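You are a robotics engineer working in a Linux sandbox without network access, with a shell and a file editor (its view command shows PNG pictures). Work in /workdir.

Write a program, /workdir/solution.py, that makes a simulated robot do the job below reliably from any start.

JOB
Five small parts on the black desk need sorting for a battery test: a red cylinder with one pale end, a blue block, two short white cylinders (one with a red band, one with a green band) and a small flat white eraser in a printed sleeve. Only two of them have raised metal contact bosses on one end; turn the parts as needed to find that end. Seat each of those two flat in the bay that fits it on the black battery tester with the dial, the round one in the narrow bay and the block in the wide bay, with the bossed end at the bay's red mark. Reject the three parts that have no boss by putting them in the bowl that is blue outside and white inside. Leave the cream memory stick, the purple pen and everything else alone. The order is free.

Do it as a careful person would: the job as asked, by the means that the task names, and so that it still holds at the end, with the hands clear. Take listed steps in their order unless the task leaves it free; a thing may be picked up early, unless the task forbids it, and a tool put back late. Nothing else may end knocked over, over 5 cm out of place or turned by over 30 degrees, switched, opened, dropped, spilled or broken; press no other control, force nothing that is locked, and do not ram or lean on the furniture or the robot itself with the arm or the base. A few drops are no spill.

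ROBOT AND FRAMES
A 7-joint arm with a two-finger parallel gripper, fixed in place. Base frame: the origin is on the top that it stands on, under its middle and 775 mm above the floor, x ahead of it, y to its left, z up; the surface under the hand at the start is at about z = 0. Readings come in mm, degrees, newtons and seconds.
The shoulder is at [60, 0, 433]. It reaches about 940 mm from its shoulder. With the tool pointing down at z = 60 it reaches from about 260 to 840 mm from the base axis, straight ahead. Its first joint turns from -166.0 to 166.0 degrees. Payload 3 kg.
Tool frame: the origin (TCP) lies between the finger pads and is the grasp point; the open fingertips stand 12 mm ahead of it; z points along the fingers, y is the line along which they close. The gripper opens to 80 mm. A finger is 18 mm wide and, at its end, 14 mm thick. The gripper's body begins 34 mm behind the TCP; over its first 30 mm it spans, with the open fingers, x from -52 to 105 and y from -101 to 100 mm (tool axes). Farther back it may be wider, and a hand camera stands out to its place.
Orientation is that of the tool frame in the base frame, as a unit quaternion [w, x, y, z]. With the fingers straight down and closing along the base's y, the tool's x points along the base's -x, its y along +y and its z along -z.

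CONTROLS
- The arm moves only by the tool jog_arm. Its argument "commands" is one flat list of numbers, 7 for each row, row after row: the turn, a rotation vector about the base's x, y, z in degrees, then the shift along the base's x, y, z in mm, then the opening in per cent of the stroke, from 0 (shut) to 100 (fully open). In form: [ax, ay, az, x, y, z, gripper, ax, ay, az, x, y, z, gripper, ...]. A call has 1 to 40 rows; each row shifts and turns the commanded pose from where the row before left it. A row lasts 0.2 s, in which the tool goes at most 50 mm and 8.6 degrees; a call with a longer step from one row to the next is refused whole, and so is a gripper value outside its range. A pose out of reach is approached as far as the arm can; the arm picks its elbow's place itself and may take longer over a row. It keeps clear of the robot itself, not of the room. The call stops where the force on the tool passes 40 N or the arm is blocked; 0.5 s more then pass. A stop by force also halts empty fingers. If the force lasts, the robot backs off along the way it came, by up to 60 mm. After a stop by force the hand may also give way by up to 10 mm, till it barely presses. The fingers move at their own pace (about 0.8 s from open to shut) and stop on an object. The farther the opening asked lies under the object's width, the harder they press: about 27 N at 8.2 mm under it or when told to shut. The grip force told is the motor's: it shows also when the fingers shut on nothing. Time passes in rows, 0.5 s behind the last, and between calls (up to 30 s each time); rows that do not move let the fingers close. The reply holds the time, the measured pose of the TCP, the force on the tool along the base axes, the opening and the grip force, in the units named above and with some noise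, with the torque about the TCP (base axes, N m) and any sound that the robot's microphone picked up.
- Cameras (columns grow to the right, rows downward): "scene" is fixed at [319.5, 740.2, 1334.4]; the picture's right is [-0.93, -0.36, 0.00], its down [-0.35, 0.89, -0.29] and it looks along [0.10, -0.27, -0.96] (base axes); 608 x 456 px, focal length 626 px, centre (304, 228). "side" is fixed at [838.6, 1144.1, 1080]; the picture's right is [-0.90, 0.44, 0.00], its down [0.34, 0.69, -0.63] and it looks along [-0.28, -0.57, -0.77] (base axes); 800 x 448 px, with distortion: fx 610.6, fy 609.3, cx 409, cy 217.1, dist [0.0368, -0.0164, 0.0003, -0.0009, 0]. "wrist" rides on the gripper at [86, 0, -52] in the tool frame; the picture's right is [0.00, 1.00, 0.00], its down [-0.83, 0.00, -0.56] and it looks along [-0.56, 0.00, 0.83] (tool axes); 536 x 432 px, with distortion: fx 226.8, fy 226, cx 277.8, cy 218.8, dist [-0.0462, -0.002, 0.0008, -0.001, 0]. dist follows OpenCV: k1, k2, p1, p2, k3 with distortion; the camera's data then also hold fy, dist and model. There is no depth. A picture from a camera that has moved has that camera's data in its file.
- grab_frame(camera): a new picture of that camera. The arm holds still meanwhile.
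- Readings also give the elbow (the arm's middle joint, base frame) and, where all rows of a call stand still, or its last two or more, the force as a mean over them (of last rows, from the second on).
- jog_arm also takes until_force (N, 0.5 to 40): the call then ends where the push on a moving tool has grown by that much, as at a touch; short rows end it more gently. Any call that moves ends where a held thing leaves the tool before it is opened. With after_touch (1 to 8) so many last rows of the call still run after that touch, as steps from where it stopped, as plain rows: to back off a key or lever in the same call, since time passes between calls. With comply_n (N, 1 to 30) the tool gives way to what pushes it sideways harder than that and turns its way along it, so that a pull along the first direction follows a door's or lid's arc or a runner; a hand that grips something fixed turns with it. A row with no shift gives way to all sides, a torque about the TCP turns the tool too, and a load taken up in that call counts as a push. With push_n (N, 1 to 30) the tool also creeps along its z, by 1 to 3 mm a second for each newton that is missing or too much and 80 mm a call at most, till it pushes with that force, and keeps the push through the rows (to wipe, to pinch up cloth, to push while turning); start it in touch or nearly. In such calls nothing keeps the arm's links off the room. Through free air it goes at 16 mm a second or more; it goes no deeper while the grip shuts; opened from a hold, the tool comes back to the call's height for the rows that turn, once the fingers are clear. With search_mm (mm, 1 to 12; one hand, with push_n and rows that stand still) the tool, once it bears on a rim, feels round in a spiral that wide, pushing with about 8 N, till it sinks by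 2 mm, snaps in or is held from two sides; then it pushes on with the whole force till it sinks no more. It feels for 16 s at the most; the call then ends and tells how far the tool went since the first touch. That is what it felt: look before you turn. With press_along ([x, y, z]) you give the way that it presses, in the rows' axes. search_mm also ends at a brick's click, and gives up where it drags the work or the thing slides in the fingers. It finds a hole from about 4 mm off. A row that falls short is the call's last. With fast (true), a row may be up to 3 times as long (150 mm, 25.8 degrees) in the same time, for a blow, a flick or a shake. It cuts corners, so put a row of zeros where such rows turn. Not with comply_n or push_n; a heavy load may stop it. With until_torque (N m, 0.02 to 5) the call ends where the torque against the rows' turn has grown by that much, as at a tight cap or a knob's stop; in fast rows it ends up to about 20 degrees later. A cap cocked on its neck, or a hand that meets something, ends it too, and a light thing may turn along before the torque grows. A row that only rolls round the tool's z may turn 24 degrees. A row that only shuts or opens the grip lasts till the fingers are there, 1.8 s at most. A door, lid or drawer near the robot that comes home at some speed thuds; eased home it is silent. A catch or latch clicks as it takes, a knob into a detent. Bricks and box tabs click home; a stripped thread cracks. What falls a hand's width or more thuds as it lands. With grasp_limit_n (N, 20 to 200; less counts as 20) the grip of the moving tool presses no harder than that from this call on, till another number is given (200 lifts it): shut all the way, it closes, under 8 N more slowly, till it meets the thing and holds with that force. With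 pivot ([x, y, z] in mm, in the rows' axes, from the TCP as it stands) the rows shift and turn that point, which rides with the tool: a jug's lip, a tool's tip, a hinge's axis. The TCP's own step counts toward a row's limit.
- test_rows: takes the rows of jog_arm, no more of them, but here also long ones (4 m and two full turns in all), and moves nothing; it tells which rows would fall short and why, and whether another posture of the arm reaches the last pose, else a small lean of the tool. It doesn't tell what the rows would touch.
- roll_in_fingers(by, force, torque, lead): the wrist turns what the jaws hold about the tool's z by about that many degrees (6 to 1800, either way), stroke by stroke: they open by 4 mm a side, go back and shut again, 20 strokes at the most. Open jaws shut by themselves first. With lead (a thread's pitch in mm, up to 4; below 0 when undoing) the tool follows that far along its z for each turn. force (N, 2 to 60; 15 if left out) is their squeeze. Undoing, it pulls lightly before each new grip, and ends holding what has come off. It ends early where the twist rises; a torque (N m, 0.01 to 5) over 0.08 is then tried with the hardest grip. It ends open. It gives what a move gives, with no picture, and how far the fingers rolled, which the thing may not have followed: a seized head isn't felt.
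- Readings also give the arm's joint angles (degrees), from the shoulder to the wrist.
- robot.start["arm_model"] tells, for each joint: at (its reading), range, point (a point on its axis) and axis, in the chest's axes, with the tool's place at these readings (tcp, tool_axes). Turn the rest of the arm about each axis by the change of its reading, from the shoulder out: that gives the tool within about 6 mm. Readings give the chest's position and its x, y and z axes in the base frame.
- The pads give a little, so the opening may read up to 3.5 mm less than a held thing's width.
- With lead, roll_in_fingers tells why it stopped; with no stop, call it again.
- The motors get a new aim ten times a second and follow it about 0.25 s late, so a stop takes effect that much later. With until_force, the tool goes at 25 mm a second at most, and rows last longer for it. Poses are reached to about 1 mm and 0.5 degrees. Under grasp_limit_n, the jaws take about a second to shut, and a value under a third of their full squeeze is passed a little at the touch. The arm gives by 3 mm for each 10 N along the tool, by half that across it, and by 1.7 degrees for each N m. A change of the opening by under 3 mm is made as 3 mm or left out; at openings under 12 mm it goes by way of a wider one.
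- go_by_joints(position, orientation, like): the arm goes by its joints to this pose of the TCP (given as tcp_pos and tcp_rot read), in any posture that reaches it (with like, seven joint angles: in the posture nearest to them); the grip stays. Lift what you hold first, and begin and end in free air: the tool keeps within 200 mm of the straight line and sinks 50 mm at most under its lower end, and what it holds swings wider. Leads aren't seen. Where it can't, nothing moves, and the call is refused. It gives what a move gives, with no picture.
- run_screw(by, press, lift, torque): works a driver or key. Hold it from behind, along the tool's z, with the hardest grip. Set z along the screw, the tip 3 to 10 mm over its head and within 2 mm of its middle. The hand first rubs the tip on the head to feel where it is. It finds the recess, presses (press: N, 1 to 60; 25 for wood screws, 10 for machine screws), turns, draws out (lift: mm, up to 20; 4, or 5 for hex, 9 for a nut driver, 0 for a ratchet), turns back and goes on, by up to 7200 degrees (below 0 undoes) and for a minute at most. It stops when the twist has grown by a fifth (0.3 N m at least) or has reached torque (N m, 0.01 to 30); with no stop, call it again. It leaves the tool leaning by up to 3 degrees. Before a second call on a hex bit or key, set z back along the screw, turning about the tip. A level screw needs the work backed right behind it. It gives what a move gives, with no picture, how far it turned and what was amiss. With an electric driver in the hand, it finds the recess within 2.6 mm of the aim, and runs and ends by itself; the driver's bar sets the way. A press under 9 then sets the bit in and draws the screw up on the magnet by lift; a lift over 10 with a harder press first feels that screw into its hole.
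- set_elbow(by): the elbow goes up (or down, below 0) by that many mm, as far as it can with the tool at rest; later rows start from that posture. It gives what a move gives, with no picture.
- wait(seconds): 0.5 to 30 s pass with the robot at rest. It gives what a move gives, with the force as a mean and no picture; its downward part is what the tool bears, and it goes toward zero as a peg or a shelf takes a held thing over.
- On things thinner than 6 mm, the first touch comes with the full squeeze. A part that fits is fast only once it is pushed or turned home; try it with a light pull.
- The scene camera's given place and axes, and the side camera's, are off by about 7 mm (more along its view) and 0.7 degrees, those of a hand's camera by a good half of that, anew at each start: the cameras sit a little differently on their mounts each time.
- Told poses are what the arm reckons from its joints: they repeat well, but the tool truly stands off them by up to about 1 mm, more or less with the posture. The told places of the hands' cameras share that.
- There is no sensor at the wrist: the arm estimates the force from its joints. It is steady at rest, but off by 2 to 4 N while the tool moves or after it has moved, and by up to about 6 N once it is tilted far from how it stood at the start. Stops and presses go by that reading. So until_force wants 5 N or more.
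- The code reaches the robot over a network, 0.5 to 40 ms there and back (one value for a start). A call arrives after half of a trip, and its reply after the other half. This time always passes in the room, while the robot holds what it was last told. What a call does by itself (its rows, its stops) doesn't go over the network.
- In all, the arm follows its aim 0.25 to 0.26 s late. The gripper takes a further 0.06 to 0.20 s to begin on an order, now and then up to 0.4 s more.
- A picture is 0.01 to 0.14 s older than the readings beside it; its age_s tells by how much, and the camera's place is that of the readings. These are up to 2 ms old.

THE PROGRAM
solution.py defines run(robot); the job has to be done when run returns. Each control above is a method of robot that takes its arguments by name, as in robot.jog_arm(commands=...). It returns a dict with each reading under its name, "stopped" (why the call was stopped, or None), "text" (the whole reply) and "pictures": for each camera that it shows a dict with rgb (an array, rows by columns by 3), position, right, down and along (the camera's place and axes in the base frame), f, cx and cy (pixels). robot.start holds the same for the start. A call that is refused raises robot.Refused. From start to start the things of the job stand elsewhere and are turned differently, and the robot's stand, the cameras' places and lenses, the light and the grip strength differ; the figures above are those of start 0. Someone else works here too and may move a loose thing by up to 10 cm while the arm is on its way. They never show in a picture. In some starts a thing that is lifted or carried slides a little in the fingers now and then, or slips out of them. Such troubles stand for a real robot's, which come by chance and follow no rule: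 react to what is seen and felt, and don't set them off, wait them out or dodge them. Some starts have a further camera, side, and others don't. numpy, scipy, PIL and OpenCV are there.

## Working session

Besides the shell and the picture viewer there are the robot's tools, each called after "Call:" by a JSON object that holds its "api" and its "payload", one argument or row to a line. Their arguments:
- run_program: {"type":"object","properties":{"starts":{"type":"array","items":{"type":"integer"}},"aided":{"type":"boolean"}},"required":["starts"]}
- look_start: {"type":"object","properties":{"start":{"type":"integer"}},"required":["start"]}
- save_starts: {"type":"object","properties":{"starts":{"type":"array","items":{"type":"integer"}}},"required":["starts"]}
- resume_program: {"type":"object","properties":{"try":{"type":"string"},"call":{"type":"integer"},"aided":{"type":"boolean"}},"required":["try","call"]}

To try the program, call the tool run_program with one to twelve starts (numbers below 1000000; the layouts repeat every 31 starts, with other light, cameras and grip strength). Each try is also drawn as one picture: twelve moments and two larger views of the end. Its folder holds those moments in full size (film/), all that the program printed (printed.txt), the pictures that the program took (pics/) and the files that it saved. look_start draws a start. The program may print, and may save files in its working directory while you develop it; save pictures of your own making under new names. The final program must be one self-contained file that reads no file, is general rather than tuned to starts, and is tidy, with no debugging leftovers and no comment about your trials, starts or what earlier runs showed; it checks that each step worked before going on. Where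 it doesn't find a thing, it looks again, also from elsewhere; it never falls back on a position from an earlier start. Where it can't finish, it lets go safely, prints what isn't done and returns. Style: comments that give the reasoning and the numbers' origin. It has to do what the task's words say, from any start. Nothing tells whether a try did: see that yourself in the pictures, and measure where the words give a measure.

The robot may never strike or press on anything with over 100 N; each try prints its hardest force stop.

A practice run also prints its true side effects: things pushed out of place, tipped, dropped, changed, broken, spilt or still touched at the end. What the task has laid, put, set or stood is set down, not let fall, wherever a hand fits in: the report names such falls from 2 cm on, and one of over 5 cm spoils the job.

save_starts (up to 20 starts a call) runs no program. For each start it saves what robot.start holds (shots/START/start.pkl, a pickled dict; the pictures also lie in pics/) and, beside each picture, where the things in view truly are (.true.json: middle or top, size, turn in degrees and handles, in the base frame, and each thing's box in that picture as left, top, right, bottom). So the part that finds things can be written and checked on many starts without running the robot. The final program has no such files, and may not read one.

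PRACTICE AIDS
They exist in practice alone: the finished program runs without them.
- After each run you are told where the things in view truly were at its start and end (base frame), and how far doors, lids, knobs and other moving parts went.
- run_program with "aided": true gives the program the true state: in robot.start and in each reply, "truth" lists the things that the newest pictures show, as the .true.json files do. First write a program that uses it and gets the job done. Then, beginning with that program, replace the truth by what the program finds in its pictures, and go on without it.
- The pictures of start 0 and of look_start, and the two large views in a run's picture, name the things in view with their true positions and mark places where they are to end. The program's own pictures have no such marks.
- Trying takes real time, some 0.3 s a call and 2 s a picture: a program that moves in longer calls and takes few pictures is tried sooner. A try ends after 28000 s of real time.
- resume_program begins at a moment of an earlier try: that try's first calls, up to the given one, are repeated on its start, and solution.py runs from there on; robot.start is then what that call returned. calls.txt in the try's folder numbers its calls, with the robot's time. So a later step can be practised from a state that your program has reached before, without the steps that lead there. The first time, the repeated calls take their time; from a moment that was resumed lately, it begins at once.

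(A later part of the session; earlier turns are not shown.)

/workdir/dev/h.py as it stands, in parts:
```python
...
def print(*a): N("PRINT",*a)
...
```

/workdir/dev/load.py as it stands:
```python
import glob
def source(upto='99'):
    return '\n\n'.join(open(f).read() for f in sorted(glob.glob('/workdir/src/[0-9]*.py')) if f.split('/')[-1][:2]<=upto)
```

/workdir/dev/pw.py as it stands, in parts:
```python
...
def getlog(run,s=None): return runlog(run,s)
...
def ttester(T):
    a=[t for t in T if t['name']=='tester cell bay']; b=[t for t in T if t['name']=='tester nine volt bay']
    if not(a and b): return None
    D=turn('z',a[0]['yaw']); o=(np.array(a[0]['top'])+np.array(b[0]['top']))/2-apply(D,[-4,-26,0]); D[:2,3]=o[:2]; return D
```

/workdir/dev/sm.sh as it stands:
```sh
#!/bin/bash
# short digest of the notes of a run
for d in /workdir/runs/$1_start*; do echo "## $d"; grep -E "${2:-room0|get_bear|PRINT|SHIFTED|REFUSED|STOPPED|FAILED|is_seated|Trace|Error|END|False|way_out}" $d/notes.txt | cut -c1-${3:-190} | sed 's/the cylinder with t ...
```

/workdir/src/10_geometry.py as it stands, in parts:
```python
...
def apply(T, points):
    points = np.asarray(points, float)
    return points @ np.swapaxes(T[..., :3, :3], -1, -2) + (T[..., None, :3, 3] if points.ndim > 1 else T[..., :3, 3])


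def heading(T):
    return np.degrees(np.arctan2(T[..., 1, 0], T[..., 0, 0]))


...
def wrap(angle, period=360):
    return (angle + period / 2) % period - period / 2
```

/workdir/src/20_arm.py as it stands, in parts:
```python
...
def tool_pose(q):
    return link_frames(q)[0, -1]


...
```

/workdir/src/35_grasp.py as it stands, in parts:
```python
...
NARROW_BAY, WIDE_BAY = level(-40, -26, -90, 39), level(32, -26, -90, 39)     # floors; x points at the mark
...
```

Call:
{"api": "run_program", "payload": {
  "starts": [3,39,11,8],
  "aided": true
}}

```text
start 3: the program ran to its end; ended at 272 s after 156 calls; force stops 0; side effects: none; picture: runs/020_start3/film.png
truly, at the start (base frame, mm): aa cell middle [314.0, 353.0, 7.0], turned 25.0 degrees; tester cell bay top [222.0, 231.0, 37.0], turned -135.0 degrees; nine volt battery middle [354.0, 252.0, 9.0], turned 65.0 degrees; tester nine volt bay top [171.0, 180.0, 37.0], turned -135.0 degrees; cartridge fuse middle [382.0, 325.0, 5.0], turned -135.0 degrees; cereal bowl middle [417.0, 446.0, 34.0], turned -135.0 degrees; cartridge fuse middle [230.0, 340.0, 5.0], turned -115.0 degrees; eraser middle [511.0, 14.0, 4.0], turned -117.0 degrees; pen middle [441.0, 248.0, 5.0], turned -129.0 degrees; sticky note middle [552.0, 185.0, 62.0], turned -135.0 degrees; sticky note middle [484.0, 118.0, 70.0], turned -135.0 degrees; white charging cord middle [521.0, 247.0, 2.0]; sticky note middle [428.0, 62.0, 69.0], turned -135.0 degrees; battery tester middle [212.0, 184.0, 23.0], turned -135.0 degrees; sticky note middle [672.0, 306.0, 62.0], turned -135.0 degrees; battery tester button middle [215.0, 113.0, 38.0], slid to -0.0 (shut 0.0, open 3.0)
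truly, at the end (base frame, mm): aa cell middle [222.0, 227.0, 46.0], turned -135.0 degrees; tester cell bay top [222.0, 231.0, 37.0], turned -135.0 degrees; nine volt battery middle [172.0, 181.0, 48.0], turned -135.0 degrees; tester nine volt bay top [171.0, 180.0, 37.0], turned -135.0 degrees; cartridge fuse middle [415.0, 446.0, 13.0], turned -64.0 degrees; cereal bowl middle [417.0, 446.0, 34.0], turned -135.0 degrees; cartridge fuse middle [436.0, 431.0, 13.0], turned -35.0 degrees; eraser middle [413.0, 439.0, 19.0], turned 113.0 degrees; pen middle [441.0, 248.0, 5.0], turned -129.0 degrees; white charging cord middle [521.0, 247.0, 2.0]; headphones middle [624.0, 497.0, 44.0], turned 177.0 degrees; middle desk drawer middle [463.0, 409.0, -89.0], slid to 0.0 (shut 0.0, open 312.0); battery tester middle [212.0, 184.0, 23.0], turned -135.0 degrees; sticky note middle [552.0, 185.0, 62.0], turned -135.0 degrees; sticky note middle [484.0, 118.0, 70.0], turned -135.0 degrees; sticky note middle [672.0, 306.0, 62.0], turned -135.0 degrees
truly, parts that move: battery tester button slides from 0 (shut) to 3 (open) mm: -0 at the start, -0 to -0 on the way, -0 at the end; computer power button slides from 0 (shut) to 3 (open) mm: -0 at the start, -0 to -0 on the way, -0 at the end; camera record button slides from 0 (shut) to 3 (open) mm: -0 at the start, -0 to -0 on the way, -0 at the end; battery tester needle turns from 0 (shut) to 76 (open) degrees: -0 at the start, -0 to -0 on the way, -0 at the end; right desk drawer slides from 0 (shut) to 312 (open) mm: 0 at the start, 0 to 0 on the way, 0 at the end; middle desk drawer slides from 0 (shut) to 312 (open) mm: 0 at the start, 0 to 0 on the way, 0 at the end; piano a sharp one key slides from 0 (shut) to 9 (open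) mm: -0 at the start, -0 to -0 on the way, -0 at the end; piano c sharp two key slides from 0 (shut) to 9 (open) mm: -0 at the start, -0 to -0 on the way, -0 at the end

start 39: the program ran to its end; ended at 264 s after 152 calls; force stops 0; side effects: none; picture: runs/020_start39/film.png
truly, at the start (base frame, mm): aa cell middle [314.0, 353.0, 7.0], turned 25.0 degrees; tester cell bay top [222.0, 231.0, 37.0], turned -135.0 degrees; nine volt battery middle [354.0, 252.0, 9.0], turned 65.0 degrees; tester nine volt bay top [171.0, 180.0, 37.0], turned -135.0 degrees; cartridge fuse middle [382.0, 325.0, 5.0], turned -135.0 degrees; cereal bowl middle [417.0, 446.0, 34.0], turned -135.0 degrees; cartridge fuse middle [230.0, 340.0, 5.0], turned -115.0 degrees; eraser middle [589.0, 12.0, 4.0], turned 1.0 degrees; computer power button middle [390.0, 6.0, 239.0], slid to -0.0 (shut 0.0, open 3.0); pen middle [441.0, 248.0, 5.0], turned -129.0 degrees; battery tester middle [212.0, 184.0, 23.0], turned -135.0 degrees; sticky note middle [484.0, 118.0, 70.0], turned -135.0 degrees; sticky note middle [552.0, 185.0, 62.0], turned -135.0 degrees; battery tester button middle [215.0, 113.0, 38.0], slid to -0.0 (shut 0.0, open 3.0); white charging cord middle [521.0, 247.0, 2.0]; sticky note middle [428.0, 62.0, 69.0], turned -135.0 degrees
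truly, at the end (base frame, mm): aa cell middle [223.0, 230.0, 46.0], turned -133.0 degrees; tester cell bay top [222.0, 231.0, 37.0], turned -135.0 degrees; nine volt battery middle [172.0, 181.0, 48.0], turned -135.0 degrees; tester nine volt bay top [171.0, 180.0, 37.0], turned -135.0 degrees; cartridge fuse middle [419.0, 445.0, 13.0], turned -106.0 degrees; cereal bowl middle [417.0, 446.0, 34.0], turned -135.0 degrees; cartridge fuse middle [412.0, 431.0, 13.0], turned -122.0 degrees; eraser middle [403.0, 434.0, 21.0], turned 73.0 degrees; pen middle [441.0, 248.0, 5.0], turned -129.0 degrees; white charging cord middle [521.0, 247.0, 2.0]; battery tester middle [212.0, 184.0, 23.0], turned -135.0 degrees; middle desk drawer middle [463.0, 409.0, -89.0], slid to 0.0 (shut 0.0, open 312.0); headphones middle [624.0, 497.0, 44.0], turned 177.0 degrees; sticky note middle [552.0, 185.0, 62.0], turned -135.0 degrees; sticky note middle [484.0, 118.0, 70.0], turned -135.0 degrees; battery tester button middle [215.0, 113.0, 38.0], slid to -0.0 (shut 0.0, open 3.0)
truly, parts that move: computer power button slides from 0 (shut) to 3 (open) mm: -0 at the start, -0 to -0 on the way, -0 at the end; battery tester button slides from 0 (shut) to 3 (open) mm: -0 at the start, -0 to -0 on the way, -0 at the end; camera record button slides from 0 (shut) to 3 (open) mm: -0 at the start, -0 to -0 on the way, -0 at the end; battery tester needle turns from 0 (shut) to 76 (open) degrees: -0 at the start, -0 to -0 on the way, -0 at the end; middle desk drawer slides from 0 (shut) to 312 (open) mm: 0 at the start, 0 to 0 on the way, 0 at the end; piano d sharp two key slides from 0 (shut) to 9 (open) mm: -0 at the start, -0 to -0 on the way, -0 at the end; interface line input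 button slides from 0 (shut) to 3 (open) mm: -0 at the start, -0 to -0 on the way, -0 at the end; interface mute button slides from 0 (shut) to 3 (open) mm: -0 at the start, -0 to -0 on the way, -0 at the end

start 11: the program ran to its end; ended at 233 s after 135 calls; force stops 0; side effects: none; picture: runs/020_start11/film.png
truly, at the start (base frame, mm): aa cell middle [314.0, 353.0, 7.0], turned 25.0 degrees; tester cell bay top [222.0, 231.0, 37.0], turned -135.0 degrees; nine volt battery middle [354.0, 252.0, 9.0], turned 65.0 degrees; tester nine volt bay top [171.0, 180.0, 37.0], turned -135.0 degrees; cartridge fuse middle [382.0, 325.0, 5.0], turned -135.0 degrees; cereal bowl middle [417.0, 446.0, 34.0], turned -135.0 degrees; cartridge fuse middle [230.0, 340.0, 5.0], turned -115.0 degrees; eraser middle [278.0, 55.0, 4.0], turned -30.0 degrees; computer power button middle [390.0, 6.0, 239.0], slid to -0.0 (shut 0.0, open 3.0); sticky note middle [428.0, 62.0, 69.0], turned -135.0 degrees; right speaker middle [284.0, -202.0, 193.0], turned -155.0 degrees; sticky note middle [484.0, 118.0, 70.0], turned -135.0 degrees; camera record button middle [239.0, -31.0, 45.0], slid to -0.0 (shut 0.0, open 3.0); battery tester button middle [215.0, 113.0, 38.0], slid to -0.0 (shut 0.0, open 3.0); pocket camera middle [244.0, -18.0, 21.0], turned -129.0 degrees; memory stick middle [392.0, -42.0, 7.0], turned -115.0 degrees
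truly, at the end (base frame, mm): aa cell middle [223.0, 228.0, 46.0], turned -132.0 degrees; tester cell bay top [222.0, 231.0, 37.0], turned -135.0 degrees; nine volt battery middle [172.0, 181.0, 48.0], turned -135.0 degrees; tester nine volt bay top [171.0, 180.0, 37.0], turned -135.0 degrees; cartridge fuse middle [398.0, 447.0, 13.0], turned -32.0 degrees; cereal bowl middle [417.0, 446.0, 34.0], turned -135.0 degrees; cartridge fuse middle [411.0, 443.0, 18.0], turned -137.0 degrees; eraser middle [433.0, 444.0, 12.0], turned 116.0 degrees; headphones middle [624.0, 497.0, 44.0], turned 177.0 degrees; pen middle [441.0, 248.0, 5.0], turned -129.0 degrees; middle desk drawer middle [463.0, 409.0, -89.0], slid to 0.0 (shut 0.0, open 312.0); white charging cord middle [521.0, 247.0, 2.0]; sticky note middle [672.0, 306.0, 62.0], turned -135.0 degrees; sticky note middle [552.0, 185.0, 62.0], turned -135.0 degrees; battery tester middle [212.0, 184.0, 23.0], turned -135.0 degrees; sticky note middle [484.0, 118.0, 70.0], turned -135.0 degrees
truly, parts that move: computer power button slides from 0 (shut) to 3 (open) mm: -0 at the start, -0 to -0 on the way, -0 at the end; camera record button slides from 0 (shut) to 3 (open) mm: -0 at the start, -0 to -0 on the way, -0 at the end; battery tester button slides from 0 (shut) to 3 (open) mm: -0 at the start, -0 to -0 on the way, -0 at the end; battery tester needle turns from 0 (shut) to 76 (open) degrees: -0 at the start, -0 to -0 on the way, -0 at the end; right desk drawer slides from 0 (shut) to 312 (open) mm: 0 at the start, 0 to 0 on the way, 0 at the end; middle desk drawer slides from 0 (shut) to 312 (open) mm: 0 at the start, 0 to 0 on the way, 0 at the end; piano a sharp one key slides from 0 (shut) to 9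 (open) mm: -0 at the start, -0 to -0 on the way, -0 at the end; piano a one key slides from 0 (shut) to 9 (open) mm: -0 at the start, -0 to -0 on the way, -0 at the end

start 8: the program ran to its end; ended at 317 s after 183 calls; force stops 0; side effects: none; picture: runs/020_start8/film.png
truly, at the start (base frame, mm): aa cell middle [314.0, 353.0, 7.0], turned 25.0 degrees; tester cell bay top [222.0, 231.0, 37.0], turned -135.0 degrees; nine volt battery middle [354.0, 252.0, 9.0], turned 65.0 degrees; tester nine volt bay top [171.0, 180.0, 37.0], turned -135.0 degrees; cartridge fuse middle [382.0, 325.0, 5.0], turned -135.0 degrees; cereal bowl middle [417.0, 446.0, 34.0], turned -135.0 degrees; cartridge fuse middle [230.0, 340.0, 5.0], turned -115.0 degrees; eraser middle [589.0, 12.0, 4.0], turned 1.0 degrees; right speaker middle [284.0, -202.0, 193.0], turned -155.0 degrees; memory stick middle [392.0, -42.0, 7.0], turned -115.0 degrees; white charging cord middle [521.0, 247.0, 2.0]; sketch middle [574.0, -203.0, 773.0], turned -135.0 degrees
truly, at the end (base frame, mm): aa cell middle [223.0, 229.0, 46.0], turned -135.0 degrees; tester cell bay top [222.0, 231.0, 37.0], turned -135.0 degrees; nine volt battery middle [172.0, 179.0, 48.0], turned -135.0 degrees; tester nine volt bay top [171.0, 180.0, 37.0], turned -135.0 degrees; cartridge fuse middle [414.0, 424.0, 13.0], turned 69.0 degrees; cereal bowl middle [417.0, 446.0, 34.0], turned -135.0 degrees; cartridge fuse middle [415.0, 434.0, 19.0], turned 167.0 degrees; eraser middle [402.0, 454.0, 12.0], turned 84.0 degrees; battery tester middle [212.0, 184.0, 23.0], turned -135.0 degrees; battery tester button middle [215.0, 113.0, 38.0], slid to -0.0 (shut 0.0, open 3.0);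 sticky note middle [428.0, 62.0, 69.0], turned -135.0 degrees; sticky note middle [484.0, 118.0, 70.0], turned -135.0 degrees; pen middle [441.0, 248.0, 5.0], turned -129.0 degrees; camera record button middle [239.0, -31.0, 45.0], slid to -0.0 (shut 0.0, open 3.0); sticky note middle [552.0, 185.0, 62.0], turned -135.0 degrees; pocket camera middle [244.0, -18.0, 21.0], turned -129.0 degrees
truly, parts that move: battery tester button slides from 0 (shut) to 3 (open) mm: -0 at the start, -0 to -0 on the way, -0 at the end; middle desk drawer slides from 0 (shut) to 312 (open) mm: 0 at the start, 0 to 0 on the way, 0 at the end; camera record button slides from 0 (shut) to 3 (open) mm: -0 at the start, -0 to -0 on the way, -0 at the end; battery tester needle turns from 0 (shut) to 76 (open) degrees: -0 at the start, -0 to -0 on the way, -0 at the end; interface mute button slides from 0 (shut) to 3 (open) mm: -0 at the start, -0 to -0 on the way, -0 at the end; piano a sharp one key slides from 0 (shut) to 9 (open) mm: -0 at the start, -0 to -0 on the way, -0 at the end; piano a one key slides from 0 (shut) to 9 (open) mm: -0 at the start, -0 to -0 on the way, -0 at the end; piano c sharp two key slides from 0 (shut) to 9 (open) mm: -0 at the start, -0 to -0 on the way, -0 at the end
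```

```bash
cd /workdir; dev/sm.sh 020
```

```text
## /workdir/runs/020_start11
[0|0s] room0 [-0.8 -6. ] -1.1deg
[1|3s] way_out [-13.    9.3]
[15|20s] get_bearings room [ 1.2 -0.6] -0.3deg doubt 0.0 tester [0.6 0.3] -0.1deg leads [1, 1, 1, 1, 1]
[106|181s] is_seated True ends [-2.9 -0.6  2.5 -3.   1.4  2.1] true (([-2.8,  1.4,  7. ]), 3, 90, [37.0, 55.0])
[132|228s] is_seated True ends [ 0.4 -1.7  0.5  0.4 -2.  -0.1] true (([ 0. , -1.4,  9. ]), 0, 90, [39.0, 56.0])
[135|233s] END cpu 89
## /workdir/runs/020_start3
[0|0s] room0 [-4.6  3.9] -0.7deg
[13|16s] get_bearings room [ 0.9 -2. ] -0.3deg doubt 0.0 tester [-0.1  0.1] -0.3deg leads [1, 1, 1, 1, 1]
[118|198s] is_seated True ends [-3.2  2.1  2.2 -3.2  1.7  1.9] true (([-2.8,  2.8,  7. ]), 0, 90, [39.0, 54.0])
[133|235s] way_out [ 5.2 40. ]
[153|267s] is_seated True ends [ 0.7 -1.9  0.3  0.7 -2.1 -0.3] true (([ 0. , -1.4,  9. ]), 0, 90, [39.0, 56.0])
[156|272s] END cpu 100
## /workdir/runs/020_start39
[0|0s] room0 [-6.8 -7.5] -1.3deg
[13|16s] get_bearings room [ 1.5 -2.6] -0.2deg doubt 0.0 tester [0.  0.2] -0.2deg leads [1, 1, 1, 1, 1]
[70|127s] PRINT the eraser: it is not where it was
[124|216s] is_seated True ends [-2.3 -1.5  1.9 -2.4  0.2  2.1] true (([-1.4, -0.1,  7. ]), 2, 90, [37.0, 55.0])
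[149|260s] is_seated True ends [ 0.4 -1.5  0.6  0.4 -1.8  0.5] true (([ 0. , -1.4,  9. ]), 0, 90, [39.0, 56.0])
[152|264s] END cpu 99
## /workdir/runs/020_start8
[0|0s] room0 [-11.9  17.9] -2.8deg
[1|3s] way_out [-84.   30.3]
[16|21s] get_bearings room [-0.2 -2.2] -0.5deg doubt 0.0 tester [0.2 0.5] -0.5deg leads [1, 1, 2, 1, 1]
[83|152s] PRINT the eraser: the fingers did not close on it squarely
[140|244s] is_seated True ends [-2.5  0.4  2.1 -2.5  0.4  1.4] true (([-2.1,  0.6,  7. ]), 0, 90, [37.0, 55.0])
[157|284s] STOPPED jog_arm stopped in row 5: the force on the tool  [1.6, -0.1, 0.1] [183.8, 172.4, 68.2]
[166|295s] way_out [ 5.7 40. ]
[180|314s] is_seated True ends [-0.9 -0.6  0.6 -0.9 -1.3 -0.5] true (([-1.4,  0.1,  9. ]), 0, 90, [39.0, 56.0])
[183|317s] END cpu 117
```

```bash
cd /workdir/dev && cat > t2.py <<'EOF'
from pw import *
for s in map(int,sys.argv[2:]):
    G=getlog(sys.argv[1],s); D=next(T for T in (ttester(l['truth']) for l in G['log']) if T is not None)
    for name,bay in (('aa cell',NARROW_BAY),('nine volt battery',WIDE_BAY)):
        last=None
        for m in G['moves']:
            t=[t for t in m.get('truth') or [] if t['name']==name]
            if not t: continue
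            t=t[0]; p=apply(inv(D@bay),t['centre'])
            if norm(p)<45 and t['centre']!=last:
                last=t['centre']; T=inv(D@bay)@tool_pose(m['q']); print(s,name[:2],m['call'],m['k'][:4],p.round(1),wrap(t['yaw']-90-heading(D@bay)).round(),t['tilt'],'w',m['w'],'tcp',T[:3,3].round(1),T[:3,2])
EOF
python3 t2.py 020 3 8; grep -h -E "^\[.*\] (go|pick) x" ../runs/020_start{3,8}/notes.txt | cut -c1-100 | sed -n '7,11p;18,30p'
```

```text
3 aa 107 go_b [ 6.4 -2.2 34. ] 3.0 81 w 12.4 tcp [11.7 -5.5 45.1] [-0.12  0.25 -0.96]
3 aa 110 jog_ [-2.8  1.4 20. ] 3.0 81 w 12.4 tcp [ 3.5 -1.7 31.8] [-0.12  0.24 -0.96]
3 aa 111 jog_ [-2.1  0.6 12. ] 3.0 81 w 12.4 tcp [ 4.7 -1.6 23. ] [-0.11  0.25 -0.96]
3 aa 112 jog_ [-2.8  2.8  7. ] 0.0 90 w 20.6 tcp [ 4.7 -1.6 23. ] [-0.11  0.25 -0.96]
3 ni 132 go_b [-4.2 -7.  33. ] 0.0 90 w 24.9 tcp [-17.   -9.4  49.2] [ 0.21  0.14 -0.97]
3 ni 140 go_b [ -4.2 -22.6  31. ] -5.0 91 w 24.9 tcp [-16.8 -23.6  48. ] [ 0.2   0.09 -0.98]
3 ni 141 go_b [-7.8 -3.5 33. ] 0.0 90 w 24.9 tcp [-21.   -5.5  49.4] [ 0.21  0.13 -0.97]
3 ni 144 jog_ [ 0.7 -0.6 20. ] 0.0 90 w 24.9 tcp [-12.5  -2.6  36.4] [ 0.21  0.13 -0.97]
3 ni 145 jog_ [ 0.  -1.4 10. ] 0.0 91 w 24.9 tcp [-12.5  -3.8  27. ] [ 0.2   0.12 -0.97]
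3 ni 146 jog_ [ 0.  -1.4  9. ] 0.0 90 w 31.9 tcp [-12.2  -3.2  26.7] [ 0.2   0.13 -0.97]
8 aa 129 go_b [ 0.  -1.5 34. ] 3.0 80 w 12.5 tcp [ 8.4 -3.8 45.9] [-0.18  0.25 -0.95]
8 aa 132 jog_ [-2.1  0.6 19. ] 4.0 79 w 12.5 tcp [ 6.7 -1.7 31.8] [-0.18  0.26 -0.95]
8 aa 133 jog_ [-1.4 -0.1 11. ] 4.0 79 w 12.8 tcp [ 8.2 -2.5 24.2] [-0.18  0.25 -0.95]
8 aa 134 jog_ [-2.1  0.6  7. ] 0.0 90 w 19.8 tcp [ 8.4 -2.3 22.9] [-0.18  0.25 -0.95]
8 ni 153 go_b [ -2.1 -10.5  31. ] -1.0 93 w 25.1 tcp [-15.1 -12.3  49.2] [ 0.2   0.14 -0.97]
8 ni 156 jog_ [-0.7 -2.1 19. ] 0.0 93 w 25.1 tcp [-13.8  -3.7  36.5] [ 0.21  0.13 -0.97]
8 ni 157 jog_ [-1.4 -1.4 11. ] 0.0 93 w 25.1 tcp [-14.3  -3.5  29.2] [ 0.21  0.14 -0.97]
8 ni 158 jog_ [-1.4 -1.4 18. ] -1.0 93 w 25.1 tcp [-14.3  -2.7  35.4] [ 0.19  0.14 -0.97]
8 ni 159 jog_ [-2.8 -9.8 31. ] -1.0 93 w 25.1 tcp [-15.8 -12.2  49.4] [ 0.19  0.14 -0.97]
8 ni 160 go_b [-3.5 -9.1 31. ] -1.0 93 w 25.1 tcp [-15.5 -11.3  49. ] [ 0.2   0.14 -0.97]
8 ni 163 jog_ [-2.1 -0.6 18. ] 0.0 93 w 25.1 tcp [-14.7  -3.9  36.4] [ 0.2   0.14 -0.97]
8 ni 164 jog_ [-1.4 -1.4 11. ] -1.0 93 w 25.1 tcp [-14.2  -3.   29. ] [ 0.2   0.15 -0.97]
8 ni 165 jog_ [-2.8 -1.4 16. ] 0.0 94 w 25.1 tcp [-15.6  -4.   34. ] [ 0.19  0.14 -0.97]
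8 ni 166 jog_ [-2.8 -8.4 31. ] -1.0 93 w 25.1 tcp [-16.3 -10.8  49.2] [ 0.2   0.14 -0.97]
8 ni 168 go_b [-7.8 -4.9 32. ] -1.0 93 w 25.1 tcp [-20.8  -7.5  50. ] [ 0.2   0.14 -0.97]
8 ni 171 jog_ [-1.4 -1.4 17. ] 0.0 93 w 25.1 tcp [-14.6  -3.9  35.4] [ 0.2   0.15 -0.97]
8 ni 172 jog_ [-1.4  0.1 11. ] 0.0 93 w 25.1 tcp [-13.9  -3.1  29.2] [ 0.21  0.14 -0.97]
8 ni 173 jog_ [-1.4  0.1  9. ] 0.0 90 w 31.9 tcp [-13.9  -2.7  27.9] [ 0.21  0.15 -0.97]
[103|176s] pick x [-25.1  -0.5] gap 25 width 12.4
[107|186s] go x [14.7 -9.1 -2.8  5.1] gap 25
[128|223s] pick x [-1.9  8.9] gap 25 width 24.9
[132|235s] go x [7.8 0.  7.8 2. ] gap 4
[141|254s] go x [ 7.7  0.   7.4 -4.1] gap 4
[127|224s] pick x [-24.3  -1.7] gap 25 width 12.5
[129|232s] go x [15.5 -9.8 -0.5  2.4] gap 25
[150|268s] pick x [-3.5  4.4] gap 25 width 25.1
[153|281s] go x [8.1 0.  7.7 5.8] gap 5
[160|290s] go x [8.5 0.2 6.8 4. ] gap 6
[168|301s] go x [ 8.7  0.   6.8 -1.3] gap 6
```

```bash
cd /workdir; ls; wc -l src/*; cat src/80_job*
```

```text
dev
pics
runs
shots
solution.py
src
start0
   65 src/10_geometry.py
  151 src/20_arm.py
  234 src/30_plan.py
  198 src/35_grasp.py
  119 src/40_camera.py
   95 src/45_motion.py
  115 src/50_room.py
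  214 src/55_match.py
  169 src/57_things.py
  322 src/60_desk.py
  226 src/80_job.py
 1908 total
# ======================================================================================
# The job.
# ======================================================================================

TOUCH = 8.0         # N; the force reading wanders by up to 6 N while the tool moves


class Job:
    def __init__(self, robot):
        self.arm = Arm(robot)
        self.desk = Desk(self.arm)
        self.origin = None      # the Choice by which the held part was picked up, and its pose then

    def space_round(self, part):
        """The space for taking a part: the fingers may come up to what it lies on."""
        desk = self.desk
        solids, supports = desk.bowl_solids(6) + desk.other_parts(part), [desk_top(desk.room)]
        (supports if part.floor else solids).extend(desk.tester_solids())
        return desk.space(solids, supports)

    def space_at_bay(self, part):
        desk = self.desk
        return desk.space([desk_top(desk.room)] + desk.bowl_solids(6) + desk.other_parts(part), desk.tester_solids())

    def go(self, choice):
        if choice is None:
            raise Trouble('there is no room for the hand')
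        if not self.arm.go(self.desk.free_air(), choice.posture):
            raise Trouble('no clear way was found')

    def drift(self, part):
        """Look at the part from just above it; returns the small motion that corrects its pose."""
        picture = self.desk.picture()
        picture.hide(self.desk.fixtures() + self.desk.bowl_solids())
        found = match(picture, part.shape, part.pose)
        if found and found.tones and found.score > part.sure - 0.15:
            change = inv(part.pose) @ found.pose
            if norm(change[:3, 3]) < 4 and abs(heading(change)) < 8:
                part.unseen = 0
                # The close look from above tells its place along its length better than this slanting one.
                return part.pose @ level(0, change[1, 3], heading(change)) @ inv(part.pose)
        part.unseen += 1
        if part.unseen > 1:     # the close look before has just shown it here again, so this is glare
            return np.eye(4)
        self.desk.scan(picture)
        part.expect(part.pose, part.sure - 0.2)
        raise Trouble('it is not where it was')

    def pick(self, part, choice, narrowest, widest):
        arm = self.arm
        if choice is not None and choice.opening < arm.width:
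            arm.grip(choice.opening)
        self.go(choice)
        if arm.asked != choice.opening:
            arm.grip(choice.opening)
        drift = self.drift(part)
        part.pose, poses = drift @ part.pose, drift @ choice.poses
        if not arm.can_jog(poses[2]):
            arm.shunned.append(choice.posture)
            raise Trouble('the arm does not reach it')
        arm.jog(poses[1], 6, TOUCH)
        if arm.jog(poses[2], 3, TOUCH) > 3:
            tips = apply(arm.pose, [(0, side * (arm.width / 2 + 7), FINGERTIP) for side in (-1, 1)])
            part.snags += [solid(shift(*tip), (0, 0), (0, 0), (-10, 2), 4) for tip in tips]
            arm.jog(poses[0])
            raise Trouble('the fingers came down on something')
        arm.grip(0)
        # The pads give, so the reading may be up to 3.5 mm under the width.
        if not narrowest - 4 < arm.width < widest + 1.5:
            arm.grip(choice.opening)
            arm.jog(poses[0])
            raise Trouble('the fingers did not close on it squarely')
        arm.load, self.origin = part.outline(inv(arm.pose) @ part.pose), (choice._replace(poses=poses), part.pose)
        part.pose, part.leads, part.snags, part.handled = None, [], [], True
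        arm.jog(poses[0], 8)
        arm.check_load()

    def back_off(self, poses):
        for pose in poses[1::-1]:
            self.arm.jog(pose, 6)

    def let_go(self, opening, poses):
        self.arm.grip(opening)
        self.arm.load = None
        self.back_off(poses)

    def reject(self, part):
        arm, desk = self.arm, self.desk
        choice = arm.choose(self.space_round(part), *any_grasp(part), 3000)
        skew = abs(wrap(choice.x[0], 180)) if choice else 0
        self.pick(part, choice, part.size[1], part.size[1] if skew < 25 else norm(part.size[:2]))
        for _ in range(4):
            space = desk.space([bowl_solid(desk.bowl, hollow=True)] + desk.tester_solids(), [desk_top(desk.room)])
            choice = arm.choose(space, *laying(desk.bowl, arm.width + 10), 600, hurry=3)
            self.go(choice)
            before = desk.picture()
            before.hide(desk.fixtures())
            bowl = find_bowl(before, desk.room, 0.5)        # from so near, less of the rim shows
            if bowl is None or norm(bowl - desk.bowl) > 120:
                desk.seek_bowl([])
            elif norm(bowl - desk.bowl) > 6:
                desk.bowl = bowl
            elif not arm.can_jog(choice.poses[-1]):
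                arm.shunned.append(choice.posture)
            else:
                arm.jog(choice.poses[-1], 5, TOUCH)
                self.let_go(choice.opening, choice.poses)
                after = desk.picture()
                after.hide(desk.fixtures())
                if new_in_bowl(before, after, desk.bowl) < 30:
                    raise Trouble('it is not seen in the bowl')
                part.done = True
                return
        raise Trouble('the hand did not get into the bowl')

    def plan_hold(self, part):
        """The hold that suits both the place where the part lies and its bay, with the Choice for taking it."""
        arm, bay = self.arm, self.desk.tester @ part.bay
        here, there = self.space_round(part), self.space_at_bay(part)
        plans = []
        for flip in (0, 180):
            def family(x):
                pitch, along, depth, skew, lean, roll, tail = x.T
                hold = side_hold(part, flip, pitch, along, depth)
                taking, wide, merit = side_grasp(part, hold, along, skew, lean)
                poses, opening, seat_merit = seating(part, bay, hold, roll, tail)
                merit = merit + worth(here.hand_clearance(taking[:, -1], wide)) + hold_merit(part, pitch, along, depth)
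                return poses, opening, merit + seat_merit

            depths = (8.5, 12.5) if part.round else (4, 12)
            seat = arm.choose(there, family, [(-30, 40), (-18, 18), depths, *SKEW_AND_LEAN, *seat_bounds(part)[:2]], 3000)
            if seat:
                hold = side_hold(part, flip, *seat.x[:3])
                take = arm.choose(here, lambda x: side_grasp(part, hold, seat.x[1], *x.T), SKEW_AND_LEAN, 300)
                if take:
                    plans.append((seat.score + take.score, hold, take))
        return max(plans, key=lambda plan: plan[0], default=(0, None, None))[1:]

    def seat(self, part):
        arm, desk = self.arm, self.desk
        hold, choice = self.plan_hold(part)
        self.pick(part, choice, part.size[1], part.size[1])
        measured = False
        for _ in range(5):
            space = self.space_at_bay(part)
            choice = arm.choose(space, lambda x: seating(part, desk.tester @ part.bay, hold, *x.T), seat_bounds(part), 300, hurry=3)
            self.go(choice)
            picture = desk.picture()
            hold = shift(-(find_slide(picture, part, hold) or 0.0)) @ hold
            if not desk.check_tester(picture, [part.solid(arm.pose @ inv(hold))]) and not measured:
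                desk.follow_tester()
                measured = True
                continue
            poses = seating(part, desk.tester @ part.bay, hold, *choice.x[:, None])[0][0]
            posture, reached = solve_postures(poses[-1], [arm.q])
            if not reached[0] or space.clearance(posture, choice.opening)[0] < LEAST_GAP:
                continue
            if not arm.can_jog(poses[-1]):
                arm.shunned.append(choice.posture)
                continue
            arm.jog(poses[1], 4, TOUCH)
            missing = arm.jog(poses[-1], 2, TOUCH)
            if missing < 2 and arm.width > 2.5:
                self.let_go(choice.opening, poses)
                return
            self.back_off(poses)
            arm.check_load()
        raise Trouble('it did not go into its bay')

    def lay_flat(self, part):
        choice = self.arm.choose(self.space_round(part), *toppling(part), 300)
        self.pick(part, choice, part.size[0], part.size[0])
        choice, pose = self.origin
        self.arm.jog(choice.poses[3], 6, TOUCH)
        self.arm.jog(choice.poses[5], 3, TOUCH)
        self.let_go(choice.opening, choice.poses[3:])
        part.shape = part.shapes[0]
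        part.expect(pose)

    def put_back(self, part):
        """Set the held part down where it came from, or else right below."""
        arm = self.arm
        choice, pose = self.origin
        if arm.go(self.desk.free_air(), choice.posture):
            poses = choice.poses
        else:
            poses = np.array([arm.pose, arm.pose, shift(z=FINGERTIP - arm.pose[2, 3]) @ arm.pose])
        arm.jog(poses[1], 6, TOUCH)
        arm.jog(poses[2], 4, TOUCH)
        part.expect(arm.pose @ inv(choice.poses[2]) @ pose)
        self.let_go(choice.opening, poses)

    def attempt(self, part):
        """One try at a part. A seated part counts as done only once it is measured to be."""
        desk = self.desk
        try:
            desk.locate(part)
            if part.bay is None:
                self.reject(part)
            elif desk.is_seated(part):
                part.done = True
            elif part.shape is not part.shapes[0]:
                self.lay_flat(part)
            else:
                self.seat(part)
                part.expect(desk.tester @ part.bay @ shift(z=part.size[2] / 2))
        except (Trouble, self.arm.robot.Refused) as trouble:
            print(f'{part.name}: {trouble}')
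            if self.arm.load is not None:
                self.put_back(part)
            if part.pose is None and part.handled:
                part.pose = level(*self.arm.pose[:2, 3], 0, part.size[2] / 2)


def run(robot):
    job = Job(robot)
    desk = job.desk
    desk.get_bearings()
    for part in desk.parts:
        for _ in range(6):
            if not part.done:
                job.attempt(part)
    desk.overview()
    for part in desk.parts:
        if not part.done:
            print('Not done:', part.name)
```

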